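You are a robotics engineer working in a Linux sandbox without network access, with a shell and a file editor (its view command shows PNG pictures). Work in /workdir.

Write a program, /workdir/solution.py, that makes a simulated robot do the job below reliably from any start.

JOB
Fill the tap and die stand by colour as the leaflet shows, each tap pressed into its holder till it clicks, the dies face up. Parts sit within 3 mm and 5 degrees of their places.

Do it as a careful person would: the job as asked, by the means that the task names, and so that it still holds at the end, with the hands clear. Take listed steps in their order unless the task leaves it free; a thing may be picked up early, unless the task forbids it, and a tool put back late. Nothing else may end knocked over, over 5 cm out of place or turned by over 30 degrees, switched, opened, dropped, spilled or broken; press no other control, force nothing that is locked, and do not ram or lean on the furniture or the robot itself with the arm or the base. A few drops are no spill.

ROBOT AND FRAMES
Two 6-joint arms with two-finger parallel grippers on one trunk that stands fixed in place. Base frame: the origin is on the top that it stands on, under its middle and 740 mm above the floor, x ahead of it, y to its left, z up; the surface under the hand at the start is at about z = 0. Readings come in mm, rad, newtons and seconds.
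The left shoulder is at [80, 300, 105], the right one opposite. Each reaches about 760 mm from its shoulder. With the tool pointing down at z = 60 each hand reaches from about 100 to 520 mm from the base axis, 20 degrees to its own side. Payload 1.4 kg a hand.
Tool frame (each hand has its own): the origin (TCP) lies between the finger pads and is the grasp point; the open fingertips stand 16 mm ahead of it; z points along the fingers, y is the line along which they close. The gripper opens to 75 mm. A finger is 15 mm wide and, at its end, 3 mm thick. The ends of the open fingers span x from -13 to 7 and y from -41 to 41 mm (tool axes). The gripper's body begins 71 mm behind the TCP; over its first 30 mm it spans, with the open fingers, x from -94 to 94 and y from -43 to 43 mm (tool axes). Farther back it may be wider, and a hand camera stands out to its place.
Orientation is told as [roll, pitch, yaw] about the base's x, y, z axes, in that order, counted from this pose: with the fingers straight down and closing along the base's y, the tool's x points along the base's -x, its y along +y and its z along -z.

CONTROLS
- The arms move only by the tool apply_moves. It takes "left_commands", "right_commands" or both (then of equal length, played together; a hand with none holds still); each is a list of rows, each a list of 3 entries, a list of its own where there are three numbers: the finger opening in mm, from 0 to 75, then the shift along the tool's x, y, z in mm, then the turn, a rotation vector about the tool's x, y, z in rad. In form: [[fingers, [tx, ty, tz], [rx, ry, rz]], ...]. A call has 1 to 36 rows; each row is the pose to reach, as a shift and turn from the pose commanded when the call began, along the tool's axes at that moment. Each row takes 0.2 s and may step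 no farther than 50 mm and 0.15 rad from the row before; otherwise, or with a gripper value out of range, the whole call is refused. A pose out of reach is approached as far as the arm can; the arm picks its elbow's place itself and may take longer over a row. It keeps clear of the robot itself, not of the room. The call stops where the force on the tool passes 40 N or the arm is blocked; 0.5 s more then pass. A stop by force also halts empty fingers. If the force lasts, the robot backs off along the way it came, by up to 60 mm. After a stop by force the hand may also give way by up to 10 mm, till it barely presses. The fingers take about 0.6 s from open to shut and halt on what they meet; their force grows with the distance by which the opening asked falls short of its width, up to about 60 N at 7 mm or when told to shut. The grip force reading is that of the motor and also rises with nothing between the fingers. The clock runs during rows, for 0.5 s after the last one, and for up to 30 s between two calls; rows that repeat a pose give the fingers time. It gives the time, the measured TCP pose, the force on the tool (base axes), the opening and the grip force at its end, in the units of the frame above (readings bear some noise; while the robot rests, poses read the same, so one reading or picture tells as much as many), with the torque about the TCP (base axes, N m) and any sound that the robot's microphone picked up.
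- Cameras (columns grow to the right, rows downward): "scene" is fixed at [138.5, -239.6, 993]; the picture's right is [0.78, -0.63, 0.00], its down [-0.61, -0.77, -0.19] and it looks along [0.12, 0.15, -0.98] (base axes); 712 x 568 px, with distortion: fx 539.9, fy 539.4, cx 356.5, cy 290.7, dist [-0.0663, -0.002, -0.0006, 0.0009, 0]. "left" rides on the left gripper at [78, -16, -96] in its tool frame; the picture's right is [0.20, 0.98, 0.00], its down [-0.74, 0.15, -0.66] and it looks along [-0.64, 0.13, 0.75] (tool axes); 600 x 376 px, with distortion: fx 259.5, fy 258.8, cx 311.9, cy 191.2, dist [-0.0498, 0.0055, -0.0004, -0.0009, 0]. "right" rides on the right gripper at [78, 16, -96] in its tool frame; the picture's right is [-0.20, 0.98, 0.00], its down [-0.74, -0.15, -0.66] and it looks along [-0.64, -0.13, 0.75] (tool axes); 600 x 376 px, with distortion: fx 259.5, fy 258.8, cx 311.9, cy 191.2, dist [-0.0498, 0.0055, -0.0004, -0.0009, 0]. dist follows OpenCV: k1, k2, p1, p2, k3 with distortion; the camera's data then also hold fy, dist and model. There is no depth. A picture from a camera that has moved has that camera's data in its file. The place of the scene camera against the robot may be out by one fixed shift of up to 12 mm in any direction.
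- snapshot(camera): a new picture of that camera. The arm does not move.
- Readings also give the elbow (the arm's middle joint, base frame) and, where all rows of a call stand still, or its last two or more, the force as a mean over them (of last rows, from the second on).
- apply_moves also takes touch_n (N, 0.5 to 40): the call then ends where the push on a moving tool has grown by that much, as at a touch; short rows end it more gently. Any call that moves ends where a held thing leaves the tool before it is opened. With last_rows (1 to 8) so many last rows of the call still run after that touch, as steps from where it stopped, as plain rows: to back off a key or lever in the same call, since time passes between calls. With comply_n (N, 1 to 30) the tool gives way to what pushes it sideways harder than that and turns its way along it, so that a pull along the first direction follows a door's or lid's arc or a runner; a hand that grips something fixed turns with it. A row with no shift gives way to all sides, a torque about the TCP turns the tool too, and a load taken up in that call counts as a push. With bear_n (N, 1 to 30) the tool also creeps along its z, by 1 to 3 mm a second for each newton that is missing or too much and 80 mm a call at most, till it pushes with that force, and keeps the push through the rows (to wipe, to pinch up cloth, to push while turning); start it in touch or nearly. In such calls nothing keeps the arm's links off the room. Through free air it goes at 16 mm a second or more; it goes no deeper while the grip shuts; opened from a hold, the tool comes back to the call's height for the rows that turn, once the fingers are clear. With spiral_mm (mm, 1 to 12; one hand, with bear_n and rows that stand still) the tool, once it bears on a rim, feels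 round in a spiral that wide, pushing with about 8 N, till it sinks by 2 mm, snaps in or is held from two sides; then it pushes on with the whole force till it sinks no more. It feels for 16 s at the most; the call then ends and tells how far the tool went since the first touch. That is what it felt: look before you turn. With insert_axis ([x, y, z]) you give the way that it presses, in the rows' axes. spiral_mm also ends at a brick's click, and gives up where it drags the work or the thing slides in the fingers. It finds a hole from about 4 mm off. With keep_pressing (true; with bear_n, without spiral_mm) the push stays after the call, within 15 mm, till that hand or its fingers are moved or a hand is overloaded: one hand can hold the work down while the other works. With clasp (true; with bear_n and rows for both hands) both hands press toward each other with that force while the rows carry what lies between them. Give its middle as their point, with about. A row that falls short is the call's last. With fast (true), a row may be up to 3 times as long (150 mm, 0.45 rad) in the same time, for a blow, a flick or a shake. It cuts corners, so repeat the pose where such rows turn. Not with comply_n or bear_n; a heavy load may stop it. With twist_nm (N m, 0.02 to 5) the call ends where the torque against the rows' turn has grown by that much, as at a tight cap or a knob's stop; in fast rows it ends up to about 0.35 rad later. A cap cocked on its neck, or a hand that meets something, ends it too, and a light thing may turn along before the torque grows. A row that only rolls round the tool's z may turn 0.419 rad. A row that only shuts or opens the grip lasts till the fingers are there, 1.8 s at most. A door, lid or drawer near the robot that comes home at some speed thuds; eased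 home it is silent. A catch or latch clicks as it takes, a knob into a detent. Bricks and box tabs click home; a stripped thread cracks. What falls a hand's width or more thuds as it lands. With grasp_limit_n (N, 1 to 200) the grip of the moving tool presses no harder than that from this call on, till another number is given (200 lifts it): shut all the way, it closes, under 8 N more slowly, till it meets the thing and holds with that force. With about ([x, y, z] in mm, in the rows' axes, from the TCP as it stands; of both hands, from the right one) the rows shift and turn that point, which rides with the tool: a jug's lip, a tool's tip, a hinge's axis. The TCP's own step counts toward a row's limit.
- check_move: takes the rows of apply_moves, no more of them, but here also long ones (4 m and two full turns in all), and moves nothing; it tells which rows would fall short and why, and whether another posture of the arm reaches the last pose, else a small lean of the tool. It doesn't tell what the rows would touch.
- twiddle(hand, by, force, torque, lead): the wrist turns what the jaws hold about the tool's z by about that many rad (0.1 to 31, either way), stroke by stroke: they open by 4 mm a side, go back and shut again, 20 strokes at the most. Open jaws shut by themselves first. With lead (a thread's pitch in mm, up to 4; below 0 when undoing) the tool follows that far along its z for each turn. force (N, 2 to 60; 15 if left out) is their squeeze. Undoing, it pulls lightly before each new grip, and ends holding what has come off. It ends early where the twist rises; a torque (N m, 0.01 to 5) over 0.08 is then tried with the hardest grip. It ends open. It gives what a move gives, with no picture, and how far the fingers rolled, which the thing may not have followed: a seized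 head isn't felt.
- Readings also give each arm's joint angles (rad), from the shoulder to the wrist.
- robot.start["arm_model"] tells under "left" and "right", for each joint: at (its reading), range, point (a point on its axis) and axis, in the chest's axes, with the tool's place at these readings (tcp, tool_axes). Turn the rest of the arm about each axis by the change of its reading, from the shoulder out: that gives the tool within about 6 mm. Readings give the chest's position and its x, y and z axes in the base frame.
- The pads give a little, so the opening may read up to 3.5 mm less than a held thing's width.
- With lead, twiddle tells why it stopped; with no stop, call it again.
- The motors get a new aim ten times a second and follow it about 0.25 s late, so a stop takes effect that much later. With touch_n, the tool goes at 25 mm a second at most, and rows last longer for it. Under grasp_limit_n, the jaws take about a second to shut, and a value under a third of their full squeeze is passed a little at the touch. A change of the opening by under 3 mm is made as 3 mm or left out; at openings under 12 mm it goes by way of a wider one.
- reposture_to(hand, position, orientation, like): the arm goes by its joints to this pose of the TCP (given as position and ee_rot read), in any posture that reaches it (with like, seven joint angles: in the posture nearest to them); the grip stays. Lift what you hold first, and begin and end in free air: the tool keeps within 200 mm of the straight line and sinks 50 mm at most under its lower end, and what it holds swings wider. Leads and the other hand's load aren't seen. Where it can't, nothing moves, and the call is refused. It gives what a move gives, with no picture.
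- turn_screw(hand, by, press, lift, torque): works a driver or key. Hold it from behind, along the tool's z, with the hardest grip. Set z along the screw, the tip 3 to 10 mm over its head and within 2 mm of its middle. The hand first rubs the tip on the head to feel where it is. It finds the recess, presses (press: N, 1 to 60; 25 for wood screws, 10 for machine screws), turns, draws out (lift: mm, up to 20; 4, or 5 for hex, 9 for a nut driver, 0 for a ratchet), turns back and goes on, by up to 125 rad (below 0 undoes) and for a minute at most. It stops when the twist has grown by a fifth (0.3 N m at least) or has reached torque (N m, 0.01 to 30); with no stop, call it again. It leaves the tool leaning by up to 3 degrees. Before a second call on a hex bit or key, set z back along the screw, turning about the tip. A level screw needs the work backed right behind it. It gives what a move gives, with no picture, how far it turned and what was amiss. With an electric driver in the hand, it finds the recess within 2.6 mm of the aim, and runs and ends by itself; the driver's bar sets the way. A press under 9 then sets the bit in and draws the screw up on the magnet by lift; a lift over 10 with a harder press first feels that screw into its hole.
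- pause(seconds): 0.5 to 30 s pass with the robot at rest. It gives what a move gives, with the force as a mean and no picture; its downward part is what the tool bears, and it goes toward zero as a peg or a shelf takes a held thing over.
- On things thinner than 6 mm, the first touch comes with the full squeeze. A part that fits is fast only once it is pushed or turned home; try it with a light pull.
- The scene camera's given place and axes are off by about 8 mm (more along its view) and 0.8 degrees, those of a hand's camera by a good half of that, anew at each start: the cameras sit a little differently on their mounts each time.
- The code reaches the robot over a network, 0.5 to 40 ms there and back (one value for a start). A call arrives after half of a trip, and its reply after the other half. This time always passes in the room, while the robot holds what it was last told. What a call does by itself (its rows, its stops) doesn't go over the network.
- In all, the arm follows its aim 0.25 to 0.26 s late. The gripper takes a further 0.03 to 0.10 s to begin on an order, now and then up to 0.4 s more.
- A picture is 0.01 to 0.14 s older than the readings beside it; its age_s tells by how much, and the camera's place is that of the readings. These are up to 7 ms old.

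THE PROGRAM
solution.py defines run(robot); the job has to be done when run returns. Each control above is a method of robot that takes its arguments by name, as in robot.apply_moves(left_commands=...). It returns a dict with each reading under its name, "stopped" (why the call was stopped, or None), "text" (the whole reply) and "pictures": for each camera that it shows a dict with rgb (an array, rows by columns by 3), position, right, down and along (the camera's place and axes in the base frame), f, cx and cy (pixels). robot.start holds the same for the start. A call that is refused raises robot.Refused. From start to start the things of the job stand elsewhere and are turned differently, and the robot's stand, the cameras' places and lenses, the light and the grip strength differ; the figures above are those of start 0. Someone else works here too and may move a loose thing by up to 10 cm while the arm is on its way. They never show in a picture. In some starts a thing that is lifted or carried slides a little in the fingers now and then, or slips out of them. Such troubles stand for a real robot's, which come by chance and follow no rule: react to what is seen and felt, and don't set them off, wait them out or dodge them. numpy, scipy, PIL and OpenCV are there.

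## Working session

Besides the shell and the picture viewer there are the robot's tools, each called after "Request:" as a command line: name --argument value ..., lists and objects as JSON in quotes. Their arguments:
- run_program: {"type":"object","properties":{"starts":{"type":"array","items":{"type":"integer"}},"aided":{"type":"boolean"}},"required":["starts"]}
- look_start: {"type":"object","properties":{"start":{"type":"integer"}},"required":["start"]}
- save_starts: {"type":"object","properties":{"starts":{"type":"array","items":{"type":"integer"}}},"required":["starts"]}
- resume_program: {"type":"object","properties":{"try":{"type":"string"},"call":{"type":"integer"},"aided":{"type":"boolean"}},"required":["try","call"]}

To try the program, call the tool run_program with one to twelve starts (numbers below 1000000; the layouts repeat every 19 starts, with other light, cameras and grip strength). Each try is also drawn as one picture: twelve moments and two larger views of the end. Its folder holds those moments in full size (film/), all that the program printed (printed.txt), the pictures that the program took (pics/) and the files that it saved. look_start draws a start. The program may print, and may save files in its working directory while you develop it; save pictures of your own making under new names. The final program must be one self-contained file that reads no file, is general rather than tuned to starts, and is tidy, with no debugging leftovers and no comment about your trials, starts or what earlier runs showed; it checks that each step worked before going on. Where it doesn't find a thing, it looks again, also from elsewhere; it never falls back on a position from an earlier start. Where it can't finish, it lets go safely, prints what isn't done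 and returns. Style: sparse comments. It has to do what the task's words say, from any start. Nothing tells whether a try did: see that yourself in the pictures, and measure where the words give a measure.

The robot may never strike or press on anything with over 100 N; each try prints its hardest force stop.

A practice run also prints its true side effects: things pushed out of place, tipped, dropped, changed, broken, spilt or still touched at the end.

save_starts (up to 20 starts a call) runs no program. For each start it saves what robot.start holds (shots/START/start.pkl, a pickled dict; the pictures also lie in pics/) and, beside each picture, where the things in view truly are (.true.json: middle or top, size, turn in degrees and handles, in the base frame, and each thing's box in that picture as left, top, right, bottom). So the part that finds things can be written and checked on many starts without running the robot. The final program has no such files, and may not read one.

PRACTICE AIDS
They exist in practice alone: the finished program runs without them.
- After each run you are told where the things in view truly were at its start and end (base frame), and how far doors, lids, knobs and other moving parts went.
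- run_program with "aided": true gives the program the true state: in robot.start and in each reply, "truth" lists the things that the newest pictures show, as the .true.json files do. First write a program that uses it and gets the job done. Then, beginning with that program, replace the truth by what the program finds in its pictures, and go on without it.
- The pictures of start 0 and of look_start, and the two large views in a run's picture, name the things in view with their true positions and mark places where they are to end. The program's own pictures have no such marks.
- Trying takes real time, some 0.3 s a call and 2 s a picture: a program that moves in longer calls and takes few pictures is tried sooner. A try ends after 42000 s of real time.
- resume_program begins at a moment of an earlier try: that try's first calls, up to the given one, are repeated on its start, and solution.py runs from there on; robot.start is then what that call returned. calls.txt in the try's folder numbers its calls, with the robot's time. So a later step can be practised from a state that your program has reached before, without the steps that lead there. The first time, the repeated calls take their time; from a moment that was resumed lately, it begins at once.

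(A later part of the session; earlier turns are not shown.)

```bash
cd /workdir; ls; wc -l src/*.py dev/*.py; ls runs 2>/dev/null | tail -30; ls tmp | head -80
```

```text
dev
pics
runs
shots
solution.py
src
start0
tmp
   166 src/a_geom.py
   450 src/b_vision.py
   333 src/c_arm.py
    65 src/d_space.py
   215 src/e_bench.py
   196 src/f_plan.py
   362 src/g_job.py
    67 dev/arm1.py
    23 dev/cam0.py
    44 dev/e1.py
     9 dev/e10.py
     8 dev/e11.py
    35 dev/e2.py
    25 dev/e3.py
    33 dev/e4.py
    21 dev/e5.py
    35 dev/e6.py
    41 dev/e7.py
    23 dev/e8.py
    11 dev/e9.py
    39 dev/kin0.py
    39 dev/lib.py
    49 dev/rec.py
    98 dev/shapefit.py
    16 dev/smoke.py
    16 dev/sum.py
    27 dev/sv.py
    14 dev/t1.py
    15 dev/t10.py
    26 dev/t11.py
    43 dev/t12.py
    13 dev/t13.py
    17 dev/t14.py
    17 dev/t15.py
    16 dev/t16.py
     8 dev/t17.py
    14 dev/t18.py
    31 dev/t19.py
    20 dev/t2.py
    17 dev/t20.py
    14 dev/t21.py
    27 dev/t22.py
    19 dev/t23.py
    16 dev/t24.py
    32 dev/t25.py
    14 dev/t26.py
    37 dev/t27.py
    11 dev/t28.py
     8 dev/t3.py
    27 dev/t30.py
    20 dev/t31.py
    11 dev/t32.py
    15 dev/t33.py
    10 dev/t34.py
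    81 dev/t4.py
    33 dev/t5.py
     7 dev/t6.py
    86 dev/t7.py
    19 dev/t8.py
    16 dev/t9.py
  3200 total
009_start102
009_start105
009_start112
009_start95
009_start96
010_start95
011_start95
012_start95
012_start96
013_start95
014_start200
014_start201
014_start202
014_start203
015_start200
015_start201
015_start202
015_start203
016_start210
016_start211
016_start212
016_start213
016_start214
016_start215
016_start216
016_start217
016_start218
016_start223
016_start224
016_start226
a.png
a22.png
a3.png
a_114_143.png
a_1_23.png
a_34_63.png
a_74_103.png
all.py
b.png
b101.pkl
b102.pkl
b105.pkl
b112.pkl
b200.pkl
b201.pkl
b202.pkl
b203.pkl
b95.pkl
b96.pkl
fing.pkl
m0.png
m1.png
m2.png
m3.png
m4.png
ortho.npy
poses_004_start22.pkl
poses_004_start3.pkl
src_v1
truth.pkl
```

```bash
cd /workdir; cat src/a_geom.py src/b_vision.py
```

```text
import contextlib
import functools
import itertools

import cv2
import numpy as np
from scipy import ndimage
from scipy.spatial.transform import Rotation

UP = np.array([0.0, 0.0, 1.0])
DOWN = np.diag([-1.0, 1.0, -1.0])
COLOURS = ("yellow", "red", "green", "blue")


class Snag(Exception):
    """A step did not go as planned."""


# ---------------------------------------------------------------- geometry

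def unit(v):
    return v / np.maximum(np.linalg.norm(v, axis=-1, keepdims=True), 1e-9)


def cross(a, b):
    a, b = np.asarray(a), np.asarray(b)
    return a[..., [1, 2, 0]] * b[..., [2, 0, 1]] - a[..., [2, 0, 1]] * b[..., [1, 2, 0]]


def norm(v):
    return np.linalg.norm(v, axis=-1)


def rot(v):
    return cv2.Rodrigues(np.asarray(v, float))[0]


def rotvec(R):
    return Rotation.from_matrix(R).as_rotvec()


def pose(R=None, p=(0, 0, 0)):
    T = np.eye(4)
    if R is not None:
        T[:3, :3] = R
    T[:3, 3] = p
    return T


def inv(T):
    return pose(T[:3, :3].T, -T[:3, :3].T @ T[:3, 3])


def at(T, P):
    return np.asarray(P, float) @ T[:3, :3].T + T[:3, 3]


def shifted(T, d):
    return pose(T[:3, :3], T[:3, 3] + d)


def nudged(T, x):
    return T @ pose(rot(x[:3]), x[3:6])


def flat(x, y, z=0.0, yaw=0.0):
    return pose(rot(UP * yaw), (x, y, z))


def tool_rot(yaw, tilt):
    """Fingers closing level, leaning by tilt towards the heading yaw."""
    return rot(UP * yaw) @ rot([0, -tilt, 0]) @ DOWN


def turn_onto(a, b):
    c = cross(a, b)
    return rot(unit(c) * np.arctan2(np.linalg.norm(c), a @ b))


def angle(a, b):
    return np.degrees(np.arctan2(np.linalg.norm(cross(a, b)), a @ b))


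def between(A, B, f):
    return pose(rot(rotvec(B[:3, :3] @ A[:3, :3].T) * f) @ A[:3, :3], A[:3, 3] * (1 - f) + B[:3, 3] * f)


def wrap(a):
    return (a + np.pi) % (2 * np.pi) - np.pi


JOINTS = [0, 1, 3, 4, 5, 6]


class Chain:
    """Kinematics of one arm, referred to its upright posture."""
    ZERO = np.array([0, 0, 0, 0, np.pi / 2, 0])
    lean = np.eye(4)

    def __init__(self, model, chest):
        self.limits = np.array(model["range"])[JOINTS]
        self.zero = np.array(model["at"])[JOINTS]
        self.point = np.array(model["point"])[JOINTS] + chest
        self.axis = unit(np.array(model["axis"])[JOINTS])
        self.tool = pose(Rotation.from_matrix(np.array(model["tool_axes"]).T).as_matrix(), model["tcp"] + chest)
        tool, self.point, axis = self.links(self.ZERO)
        self.zero, self.axis, self.tool = self.ZERO, np.round(axis), pose(None, tool[:3, 3])
        self.base = self.point[0, :2].copy()
        self.point[:, 1] = self.tool[1, 3] = self.base[1]
        self.wrist = np.array([self.point[5, 0], self.base[1], self.point[4, 2]])

    def links(self, q):
        T, points, axes = self.lean, [], []
        for p, a, turn in zip(self.point, self.axis, q - self.zero):
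            points.append(at(T, p))
            axes.append(T[:3, :3] @ a)
            R = rot(a * turn)
            T = T @ pose(R, p - R @ p)
        return T @ self.tool, np.array(points), np.array(axes)

    def frames(self, Q):
        """Each link's displacement from the upright posture, for many postures at once."""
        T, out = self.lean, []
        for p, a, turn in zip(self.point, self.axis, (Q - self.zero).T):
            K, M = cross(np.eye(3), a), np.tile(np.eye(4), (len(Q), 1, 1))
            M[:, :3, :3] += np.sin(turn)[:, None, None] * K + (1 - np.cos(turn))[:, None, None] * (K @ K)
            M[:, :3, 3] = p - M[:, :3, :3] @ p
            T = T @ M
            out.append(T)
        return out

    def fk(self, q):
        return self.links(q)[0]

    def jacobian(self, q, point=(0, 0, 0)):
        T, points, axes = self.links(q)
        return np.vstack([cross(axes, at(T, point) - points).T, axes.T])

    def ik(self, T):
        T = inv(self.lean) @ T
        R, P = T[:3, :3], self.point
        W = T[:3, 3] - R @ (self.tool[:3, 3] - self.wrist)
        heading = np.arctan2(W[1] - self.base[1], W[0] - self.base[0])
        R = rot(-UP * heading) @ R
        pitch = np.arctan2(R[0, 2], R[2, 2]) % (2 * np.pi)
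        swing, roll = -np.arcsin(np.clip(R[1, 2], -1, 1)), np.arctan2(R[1, 0], R[1, 1])
        upper, fore, hand = (complex(d[2], d[0]) for d in (P[2] - P[1], P[3] - P[2], self.wrist - P[3]))
        goal = complex(W[2] - P[1, 2], np.hypot(*(W[:2] - self.base)) - P[1, 0] + P[0, 0]) - hand * np.exp(1j * pitch)
        c = (abs(goal) ** 2 - abs(upper) ** 2 - abs(fore) ** 2) / (2 * abs(upper) * abs(fore))
        if abs(c) > 1:
            return None
        elbow = np.arccos(c) - np.angle(fore / upper)
        shoulder = np.angle(goal / (upper + fore * np.exp(1j * elbow)))
        return self.ZERO + np.array([heading * self.axis[0, 2], shoulder, elbow, pitch - shoulder - elbow,
                                     swing * self.axis[4, 0], roll * self.axis[5, 2]])

    def margin(self, q):
        return -1.0 if q is None else min((q - self.limits[:, 0]).min(), (self.limits[:, 1] - q).min())

    def weight(self, q):
        """Rough gravity torque on each joint, N m."""
        T, points, axes = self.links(q)
        masses = ((1, 1.2, points[1:3].mean(0)), (2, 1.0, points[2:4].mean(0)), (3, 0.45, points[4]),
                  (5, 0.9, at(T, (-35, 0, -100))))
        lever = np.array([sum(m * (p - points[j]) for last, m, p in masses if last >= j) for j in range(6)])
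        return -9.81e-3 * (lever[:, 1] * axes[:, 0] - lever[:, 0] * axes[:, 1])


# ---------------------------------------------------------------- pictures

YELLOW, RED, GREEN, BLUE, TABLE, WOOD, STEEL, LIGHT = range(8)


def ramp(x, a, b):
    return np.clip((x - a) / (b - a), 0, 1)


def colour_maps(rgb):
    """Per pixel, how much it looks like each material, after white balance."""
    log, value = np.log(rgb + 8), rgb.max(2)
    rg, gb = log[..., 0] - log[..., 1], log[..., 1] - log[..., 2]
    neutral = (np.abs(rg) < 0.16) & (np.abs(gb - 0.05) < 0.17) & (gb - rg < 0.3) & (value > 80) & (value < 245)
    cast = (np.median(rg[neutral]), np.median(gb[neutral])) if neutral.sum() > 1000 else (0, 0.06)
    rg, gb, lit = rg - float(cast[0]), gb - float(cast[1]), ramp(value, 14, 28)
    yellow = ramp(gb - 1.4 * np.abs(rg), 0.1, 0.8)
    red = ramp(rg - 0.45 * np.maximum(gb, 0), 0.05, 0.55)
    green = ramp(np.minimum(-rg, 1.5 * gb), 0.4, 0.9)
    blue = ramp(-rg - gb - 2 * np.maximum(gb, 0), 0.15, 0.9)
    table = ramp(np.minimum(-rg, 2 * gb), 0.06, 0.16) * (1 - green)
    wood = ramp(np.minimum(rg, gb), 0.1, 0.27) * ramp(np.maximum(red, yellow), 0.8, 0.3)
    steel = ramp(np.hypot(rg, gb), 0.24, 0.08) * ramp(value, 45, 70)
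    return np.array([m * lit for m in (yellow, red, green, blue, table, wood, steel)] + [log.mean(2) * 1.5], np.float32)


def sample(image, uv, smooth=cv2.INTER_LINEAR):
    shape = uv.shape[:-1]
    uv = np.clip(uv, -3e4, 3e4).astype(np.float32).reshape(-1, shape[-1], 2)
    out = cv2.remap(image, uv, None, smooth, borderMode=cv2.BORDER_REPLICATE)
    return out.reshape(shape + image.shape[2:])


class View:
    """One picture with the pose of its camera."""

    def __init__(self, picture):
        self.rgb = cv2.GaussianBlur(np.asarray(picture["rgb"], np.float32), (0, 0), 0.7)
        self.maps = colour_maps(self.rgb)
        self.size = np.array(self.rgb.shape[1::-1])
        self.focal = np.array([picture["f"], picture.get("fy", picture["f"])], float)
        self.centre = np.array([picture["cx"], picture["cy"]], float)
        self.dist = np.array(picture.get("dist", np.zeros(5)), float)
        axes = np.array([picture["right"], picture["down"], picture["along"]], float).T
        self.T = pose(Rotation.from_matrix(axes).as_matrix(), picture["position"])
        self.open = np.ones(self.rgb.shape[:2], np.uint8)
        self.source, self.state, self.plan = None, None, (None,)

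    @property
    def eye(self):
        return self.T[:3, 3]

    def project(self, P, T=None):
        T = self.T if T is None else T
        X = (np.asarray(P, float) - T[:3, 3]) @ T[:3, :3]
        z = np.maximum(X[..., 2], 1e-3)
        x, y = X[..., 0] / z, X[..., 1] / z
        r2 = np.minimum(x * x + y * y, 4)
        k1, k2, p1, p2, k3 = self.dist
        g = 1 + r2 * (k1 + r2 * (k2 + r2 * k3))
        return np.stack([x * g + 2 * p1 * x * y + p2 * (r2 + 2 * x * x),
                         y * g + 2 * p2 * x * y + p1 * (r2 + 2 * y * y)], -1) * self.focal + self.centre

    def rays(self, uv):
        K = np.array([[self.focal[0], 0, self.centre[0]], [0, self.focal[1], self.centre[1]], [0, 0, 1]])
        xy = cv2.undistortPoints(np.asarray(uv, float).reshape(-1, 1, 2), K, self.dist).reshape(-1, 2)
        return unit(np.c_[xy, np.ones(len(xy))]) @ self.T[:3, :3].T

    def on_plane(self, uv, z):
        d = self.rays(uv)
        return self.eye + d * ((z - self.eye[2]) / np.minimum(d[:, 2], -1e-3))[:, None]

    def sees(self, uv, border=3):
        ok = ((uv >= border) & (uv < self.size - 1 - border)).all(-1)
        ij = np.where(ok[..., None], uv, 0).round().astype(int)
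        return ok & (self.open[ij[..., 1], ij[..., 0]] > 0)

    def kind_at(self, kind, uv):
        uv = np.clip(uv, 0, self.size - 1.001)
        uv[..., 1] += kind * self.size[1]
        return sample(self.maps.reshape(-1, self.size[0]), uv)

    def scale(self, p):
        """Pixels per millimetre at a point."""
        return self.focal[0] / max((p - self.eye) @ self.T[:3, 2], 20.0)


# ---------------------------------------------------------------- shapes

def edges(P, along, out, kind, side=1):
    """Rows of edge samples: point, tangent, outward way, material, and the side it lies on (0: any step in colour)."""
    rows = np.empty((len(P), 11))
    rows[:, :3], rows[:, 3:6], rows[:, 6:9], rows[:, 9], rows[:, 10] = P, along, out, kind, side
    return rows


def line(a, b, out, kind, n, side=1):
    a, b = np.array(a, float), np.array(b, float)
    f = 0.1 + 0.8 * np.arange(n)[:, None] / max(n - 1, 1)
    return edges(a + (b - a) * f, unit(b - a), out, kind, side)


@functools.cache
def spokes(n):
    a = (np.arange(n) + 0.5) * 2 * np.pi / n
    out = np.c_[np.cos(a), np.sin(a), np.zeros(n)]
    return out, cross(UP, out)


def circle(centre, r, kind, n, side=1):
    out, along = spokes(n)
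    return edges(centre + r * out, along, out, kind, side)


def rectangle(centre, hx, hy, kind, nx, ny):
    c = np.array(centre, float)
    return np.vstack([line(c + (s * hx, -hy, 0), c + (s * hx, hy, 0), (s, 0, 0), kind, ny) for s in (1, -1)]
                     + [line(c + (-hx, s * hy, 0), c + (hx, s * hy, 0), (0, s, 0), kind, nx) for s in (1, -1)])


def limbs(eye, r, z0, z1, kind, n):
    spread = np.arccos(min(r / max(np.hypot(eye[0], eye[1]), 1e-6), 1.0))
    if spread < 0.5:
        return np.zeros((0, 11))
    rows = []
    for a in np.arctan2(eye[1], eye[0]) + np.array([spread, -spread]):
        out = np.array([np.cos(a), np.sin(a), 0])
        rows.append(line(r * out + UP * z0, r * out + UP * z1, out, kind, n))
    return np.vstack(rows)


def facing(rows, eye):
    return ((eye - rows[:, :3]) * rows[:, 6:9]).sum(1) > 0


def blocked(P, eye, r, z0, z1):
    """Whether an upright cylinder lies between the points and the eye."""
    d = eye - P
    a, b = np.maximum((d[:, :2] ** 2).sum(1), 1e-9), (P[:, :2] * d[:, :2]).sum(1)
    disc = b * b - a * ((P[:, :2] ** 2).sum(1) - r * r)
    root = np.sqrt(np.maximum(disc, 0))
    dz = np.where(np.abs(d[:, 2]) < 1e-6, 1e-6, d[:, 2])
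    t0, t1 = (z0 - P[:, 2]) / dz, (z1 - P[:, 2]) / dz
    first = np.maximum(np.maximum((-b - root) / a, np.minimum(t0, t1)), 0)
    return (disc > 0) & (first < np.minimum(np.minimum((-b + root) / a, np.maximum(t0, t1)), 1))


def drum(eye, r, z0, z1, kind, n, m, side=1):
    """The silhouette of a cylinder."""
    rows = [limbs(eye, r, z0, z1, kind, m)]
    for z, way in ((z1, 1), (z0, -1)):
        rim = circle(UP * z, r, kind, n)
        rows.append(rim[facing(rim, eye) != ((eye[2] - z) * way > 0)])
        rows[-1][:, 8] = way
    rows = np.vstack(rows)
    rows[:, 10] = side
    return rows


def stripe(eye, r, z0, z1, kind, n):
    """Both edges of a painted band, where it faces the eye."""
    rows = []
    for z, way in ((z1, 1), (z0, -1)):
        rim = circle(UP * z, r, kind, n)
        rim = rim[(unit(eye - rim[:, :3]) * rim[:, 6:9]).sum(1) > 0.35]
        rim[:, 6:9] = UP * way
        rows.append(rim)
    return np.vstack(rows)


PAD = np.array([0.0, 0.0, 12.0])


def toe(tilt):
    """How far the fingertips reach below the pad's point."""
    return 4 * np.cos(tilt) + 6 * abs(np.sin(tilt))


class Part:
    """A round part, with its origin in the middle of its foot."""

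    def __init__(self, colour):
        self.colour, self.name = colour, COLOURS[colour] + " " + type(self).__name__.lower()

    def visible(self, rows, eye):
        rows = np.vstack(rows)
        for r, z0, z1 in self.solids:
            rows = rows[~blocked(rows[:, :3], eye, r - 0.5, z0 + 0.5, z1 - 0.5)]
        return rows


class Die(Part):
    rest, depth = 0.0, 4.0

    def __init__(self, colour):
        super().__init__(colour)
        self.radius, self.height = ((15, 11), (19, 14), (22.5, 18), (27.5, 22))[colour]
        self.solids = [(self.radius, 0, self.height)]
        self.weight = 6.3e-5 * np.pi * self.radius ** 2 * self.height
        self.spot = STEEL, self.height, np.array([0.65, 0.9, 1.15, 1.5]) * self.radius
        self.place = np.array([-17.5, Stand.COLUMNS[colour], Stand.height - self.depth])

    def hold(self, tilt):
        return PAD, (3.5, 5, 6.5, 8)[self.colour] + toe(tilt)

    def outline(self, eye):
        r, middle = self.radius, self.height / 2
        way = np.sign(eye[2] - middle)
        far = circle(UP * (middle + way * (middle - 0.5)), r - 0.4, STEEL, 48)
        near = circle(UP * (middle + way * (middle - 1.0)), r, LIGHT, 48)
        band = stripe(eye, r + 0.1, middle - 2, middle + 2, self.colour, 32)
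        return np.vstack([far[~facing(far, eye)], near[facing(near, eye)], band])


class Holder(Part):
    radius, height, weight, rest, depth = 19.0, 46.0, 1.5, 0.0, 20.0
    solids = [(12.2, 0, 20), (18.9, 21, 38.5), (13, 38.5, 45.4)]

    def __init__(self, colour):
        super().__init__(colour)
        self.spot = colour, 28.0, (0, 17, 32, 45)
        self.place = np.array([42.5, Stand.COLUMNS[colour], Stand.height - self.depth])

    def hold(self, tilt):
        return PAD, 24 + toe(tilt)

    def outline(self, eye):
        nose, lip = drum(eye, 13, 41, 45.3, STEEL, 32, 0), circle(UP * 45.2, 13, LIGHT, 32)
        stub = drum(eye, 12.2, 0.5, 19, LIGHT, 24, 5, -1)
        rows = [drum(eye, 18.95, 21.3, 38.4, self.colour, 40, 6), nose[nose[:, 2] > 44], stub[stub[:, 2] < 18.5]]
        return self.visible(rows + [lip[facing(lip, eye) & (eye[2] > 46 + 0.4 * norm(eye))]], eye)


class Tap(Part):
    rest, depth = 5.0, 24.0

    def __init__(self, colour):
        super().__init__(colour)
        self.radius, self.shank, self.height = ((5, 4.9, 88), (7, 5.5, 98), (8.5, 7, 112), (10.5, 7.9, 118))[colour]
        self.solids = [(self.shank, 0, self.height - 32), (self.radius, self.height - 32, self.height)]
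        self.weight = 7.5e-5 * np.pi * self.shank ** 2 * self.height
        self.spot = colour, 55.0, (0, 4, 14, 24), 6
        self.place = np.array([42.5, Stand.COLUMNS[colour], Stand.height - Holder.depth + Holder.height - self.depth])
        self.ring = (47.2, 46.8, 48.2, 48.8)[colour]

    def hold(self, tilt):
        return np.array([-2.0, 0, 3]), self.height - 12

    def outline(self, eye):
        r, z0, z1 = self.shank + 0.1, self.ring, self.ring + 5.6
        sides = limbs(eye, self.shank, 16, z0, LIGHT, 8)
        sides[:, 10] = 0
        return np.vstack([stripe(eye, r, z0, z1, self.colour, 24), limbs(eye, r, z0 + 0.5, z1 - 0.5, self.colour, 4), sides])


class Plinth:
    """The stand or the rack, as far as it hides the foot of a part in it."""
    solids, height = [(40, 0, 25)], 27


class Stand:
    COLUMNS = (102.0, 37.0, -30.0, -102.0)
    name, solids, height, half = "stand", (), 26.0, np.array([69.2, 140.1])

    def label(self, colour):
        return np.array([-57.15, self.COLUMNS[colour], self.height])

    def outline(self, eye):
        rim = rectangle(UP * self.height, *self.half, WOOD, 16, 32)
        rows = [rim[~facing(rim, eye)]]
        for colour, y in enumerate(self.COLUMNS):
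            rows += [circle((42.45, y, self.height), 12.85, LIGHT, 20, -1), rectangle(self.label(colour), 8.2, 22.2, colour, 3, 8)]
        return np.vstack(rows)


# ---------------------------------------------------------------- edge fitting

def pixel_normals(view, T, rows):
    p = view.project(at(T, rows[:, :3]))
    t = unit(view.project(at(T, rows[:, :3] + 0.3 * rows[:, 3:6])) - p)
    n = np.c_[t[:, 1], -t[:, 0]]
    way = ((view.project(at(T, rows[:, :3] + 0.3 * rows[:, 6:9])) - p) * n).sum(1)
    return p, n * np.where(way < 0, -1, 1)[:, None]


def exposed(view, shape, T, others=()):
    rows = shape.outline(at(inv(T), view.eye))
    P = at(T, rows[:, :3])
    keep = view.sees(view.project(P))
    for other, where in others:
        if isinstance(shape, Part) and norm(cross(where[:3, 3] - T[:3, 3], unit(view.eye - T[:3, 3]))) > other.height + shape.height + 30:
            continue
        back = inv(where)
        for r, z0, z1 in other.solids:
            keep &= ~blocked(at(back, P), at(back, view.eye), r + 2, z0 - 1, z1 + 2)
    return rows[keep], keep.mean() if len(keep) else 0.0


def contrast(view, rows, p, n, step):
    """How well the pixels p separate each sample's material from its surroundings, 0 to 1."""
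    kind, side = rows[:, 9].astype(int), rows[:, 10]
    rise = side * (view.kind_at(kind, p - step * n) - view.kind_at(kind, p + step * n))
    if not side.all():
        rise = np.where(side, rise, 1.5 * norm(np.log((sample(view.rgb, p - step * n) + 8) / (sample(view.rgb, p + step * n) + 8))))
    return np.clip(rise, 0, 1)


def trace(view, T, rows, reach):
    p, n = pixel_normals(view, T, rows)
    s = np.arange(-reach - 1, reach + 1.01, 0.5)
    G = p + n * s[:, None, None]
    colour = sample(view.rgb, G, cv2.INTER_CUBIC)
    slope, s = np.linalg.norm(colour[2:] - colour[:-2], axis=-1), s[1:-1]
    fitting = contrast(view, rows, G[1:-1], n, 1.5)
    peak = (slope[1:-1] >= slope[:-2]) & (slope[1:-1] >= slope[2:])
    merit = (np.sqrt(slope) * fitting * np.exp(-0.5 * (s[:, None] / reach) ** 2))[1:-1] * peak
    j, i = merit.argmax(0) + 1, np.arange(len(p))
    a, b, c = slope[j - 1, i], slope[j, i], slope[j + 1, i]
    offset = s[j] + 0.25 * np.clip((a - c) / np.minimum(a - 2 * b + c, -1e-6), -1, 1)
    weight = ramp(fitting[j, i], 0.08, 0.3) * ramp(b, 2, 6) * (merit.max(0) > 0)
    return p + n * offset[:, None], n, weight


def best_shift(view, shape, T, shifts, others=(), step=2.0):
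    rows = exposed(view, shape, T, others)[0]
    if len(rows) < 8:
        return T
    n = pixel_normals(view, T, rows)[1]
    p = view.project(at(T, rows[:, :3]) + shifts[:, None])
    score = (np.sqrt(contrast(view, rows, p, n, step)) * view.sees(p)).mean(1)
    far = np.linalg.norm(shifts, axis=1)
    return shifted(T, shifts[np.argmax(score - 0.03 * far / far.max())])


def disc(radius, step):
    g = np.arange(-int(radius / step), int(radius / step) + 1) * step
    P = np.stack(np.meshgrid(g, g, [0.0]), -1).reshape(-1, 3)
    return P[np.linalg.norm(P, axis=1) <= radius]


class Fit:
    """Pose of a shape from its edges in a picture; spread is the prior's sigma in the shape's own axes."""

    def __init__(self, view, shape, T, spread, others=(), reaches=(5, 3, 2)):
        spread = np.asarray(spread, float)
        prior = np.linalg.inv(np.diag(spread ** 2) if spread.ndim == 1 else spread)
        start, x = T, np.zeros(6)
        self.T, self.info, self.support, self.count, self.shown = T, np.zeros((6, 6)), 0.0, 0, 0.0
        self.view, self.camera, self.shape = view, view.T, shape
        for reach in reaches:
            rows, self.shown = exposed(view, shape, self.T, others)
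            if len(rows) < 8:
                self.support = self.count = 0.0
                return
            q, n, w = trace(view, self.T, rows, reach)
            P, sigma = rows[:, :3], 0.4 * np.sqrt(max(len(rows) / 25, 1))
            for _ in range(4):
                p = view.project(at(self.T, P + 1e-4 * np.eye(4, 3, -1)[:, None]))
                e, slope = ((p[0] - q) * n).sum(1), ((p[1:] - p[0]) * n).sum(2).T * 1e4
                A = np.hstack([cross(P, slope), slope])
                k = w / (1 + (e / (0.25 * reach)) ** 2) / sigma ** 2
                self.info = A.T @ (A * k[:, None])
                x = x - np.linalg.solve(self.info + prior, A.T @ (k * e) + prior @ x)
                self.T = nudged(start, x)
            good = (np.abs(((view.project(at(self.T, P)) - q) * n).sum(1)) < 1.0) * w
            self.support, self.count = good.mean(), good.sum()


class Fingers:
    """Outline of the two fingers in the tool frame."""
    INNER = np.array([[6, 0, 16], [-4.7, 0, 16.2], [-14.2, 0, 6], [-21.9, 0, -4], [-31.7, 0, -18], [-41.8, 0, -32]])
    OUTER = np.array([[6, 2.6, 16], [6.7, 7, -11.5], [7.2, 19.2, -42]])

    def __init__(self, gap):
        self.gap = gap

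    def outline(self, eye):
        rows = []
        for s in (1, -1):
            inner, outer = (V * (1, s, 1) + (0, s * self.gap / 2, 0) for V in (self.INNER, self.OUTER))
            rows += [line(a, b, (-1, -s, 1), LIGHT, n, -1) for a, b, n in zip(inner, inner[1:], (4, 5, 5, 6, 6))]
            rows += [line(a, b, (0, s, 0), LIGHT, n, -1) for a, b, n in zip(outer, outer[1:], (12, 18))]
            rows.append(line(inner[0], outer[0], UP, LIGHT, 2, -1))
        return np.vstack(rows)

    def hulls(self):
        tip = [(x, y, 16) for x in (6, -5) for y in (0, 2.6)]
        waist = [(x, y, -11.5) for x in (7, -28) for y in (0, 7)]
        root = [(x, y, z) for x, z in ((7, -42), (5, -54), (-15, -80), (-60, -55)) for y in (0, 26)]
        parts = [np.array(V) * (1, s, 1) + (0, s * self.gap / 2, 0) for V in (tip + waist, waist + root) for s in (1, -1)]
        wide = max(self.gap / 2 + 28, 52)
        return parts + [np.array([(x, y, z) for x in (-8, -90) for y in (-wide, wide) for z in (-60, -110)])]

    def balls(self):
        out = []
        for z, back, thick in ((14.5, -5, 3), (7, -13, 4), (-3, -21, 6), (-14, -29, 9), (-28, -39, 14), (-44, -52, 20), (-60, -70, 26)):
            r = thick / 2
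            for x in np.linspace(back + r, 7 - r, int((7 - back) / (r + 8)) + 1):
                out += [(x, s * (self.gap / 2 + r), z, r) for s in (1, -1)]
        return out


# ---------------------------------------------------------------- searching a picture

FIELD = np.mgrid[-70:740:3, -720:460:3, 0:1].astype(float)[..., 0].transpose(1, 2, 0)


def annulus(inner, outer):
    g = np.arange(-int(outer / 3), int(outer / 3) + 1) * 3
    d = np.hypot(*np.meshgrid(g, g))
    K = ((d >= inner) & (d <= outer)).astype(np.float32)
    return K / K.sum()


def spots(view, kind, z, radii, lonely=1, count=3, allowed=True):
    """Places at height z where the picture shows a patch of one material, of about the given size."""
    key = z, view.T.tobytes()
    if view.plan[0] != key:
        P = FIELD + UP * z
        uv, ahead = view.project(P), (P - view.eye) @ view.T[:3, 2]
        view.plan = key, uv, view.sees(uv) & (ahead > 0.55 * np.linalg.norm(P - view.eye, axis=-1)) & (view.focal[0] > 0.4 * ahead)
    plan = sample(view.maps[kind], view.plan[1]) * view.plan[2]
    score = cv2.filter2D(plan, -1, annulus(*radii[:2])) - lonely * cv2.filter2D(plan, -1, annulus(*radii[2:]))
    i, j = np.nonzero((score >= cv2.dilate(score, np.ones((9, 9)))) & (score > 0.1 + 0.1 / lonely) & allowed)
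    out = []
    for p in FIELD[i, j][np.argsort(-score[i, j])]:
        if len(out) < count and all(np.linalg.norm(p - o) > 20 for o in out):
            out.append(p)
    return out


def find_stand(view, stand):
    """The stand's best fit in a picture, starting from pairs of its labels."""
    labels = [spots(view, c, stand.height, (0, 8, 32, 45), count=5) for c in range(4)]
    guesses = []
    for a, b in itertools.combinations(range(4), 2):
        for p, q in itertools.product(labels[a], labels[b]):
            if 0.75 < np.linalg.norm(p - q) / (stand.COLUMNS[a] - stand.COLUMNS[b]) < 1.3:
                T = flat(0, 0, 0, np.arctan2(q[0] - p[0], p[1] - q[1]))
                T = shifted(T, (p + q - at(T, stand.label(a) + stand.label(b))) * (0.5, 0.5, 0))
                uv = view.project(at(T, [(x, y, stand.height) for x in (-30, 0, 20) for y in range(-120, 121, 30)]))
                near = sum(any(np.linalg.norm((at(T, stand.label(c)) - p)[:2]) < 22 for p in labels[c]) for c in range(4))
                guesses.append((near + 4 * (view.kind_at(WOOD, uv) * view.sees(uv)).mean(), T))
    fits = []
    for merit, T in sorted(guesses, key=lambda g: -g[0])[:3]:
        T = Fit(view, stand, T, [0.05] * 3 + [15] * 3, reaches=(10, 8, 5)).T
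        fits.append(Fit(view, stand, T, [0.05] * 3 + [15] * 3))
    return max(fits, key=lambda f: f.count, default=None)
```

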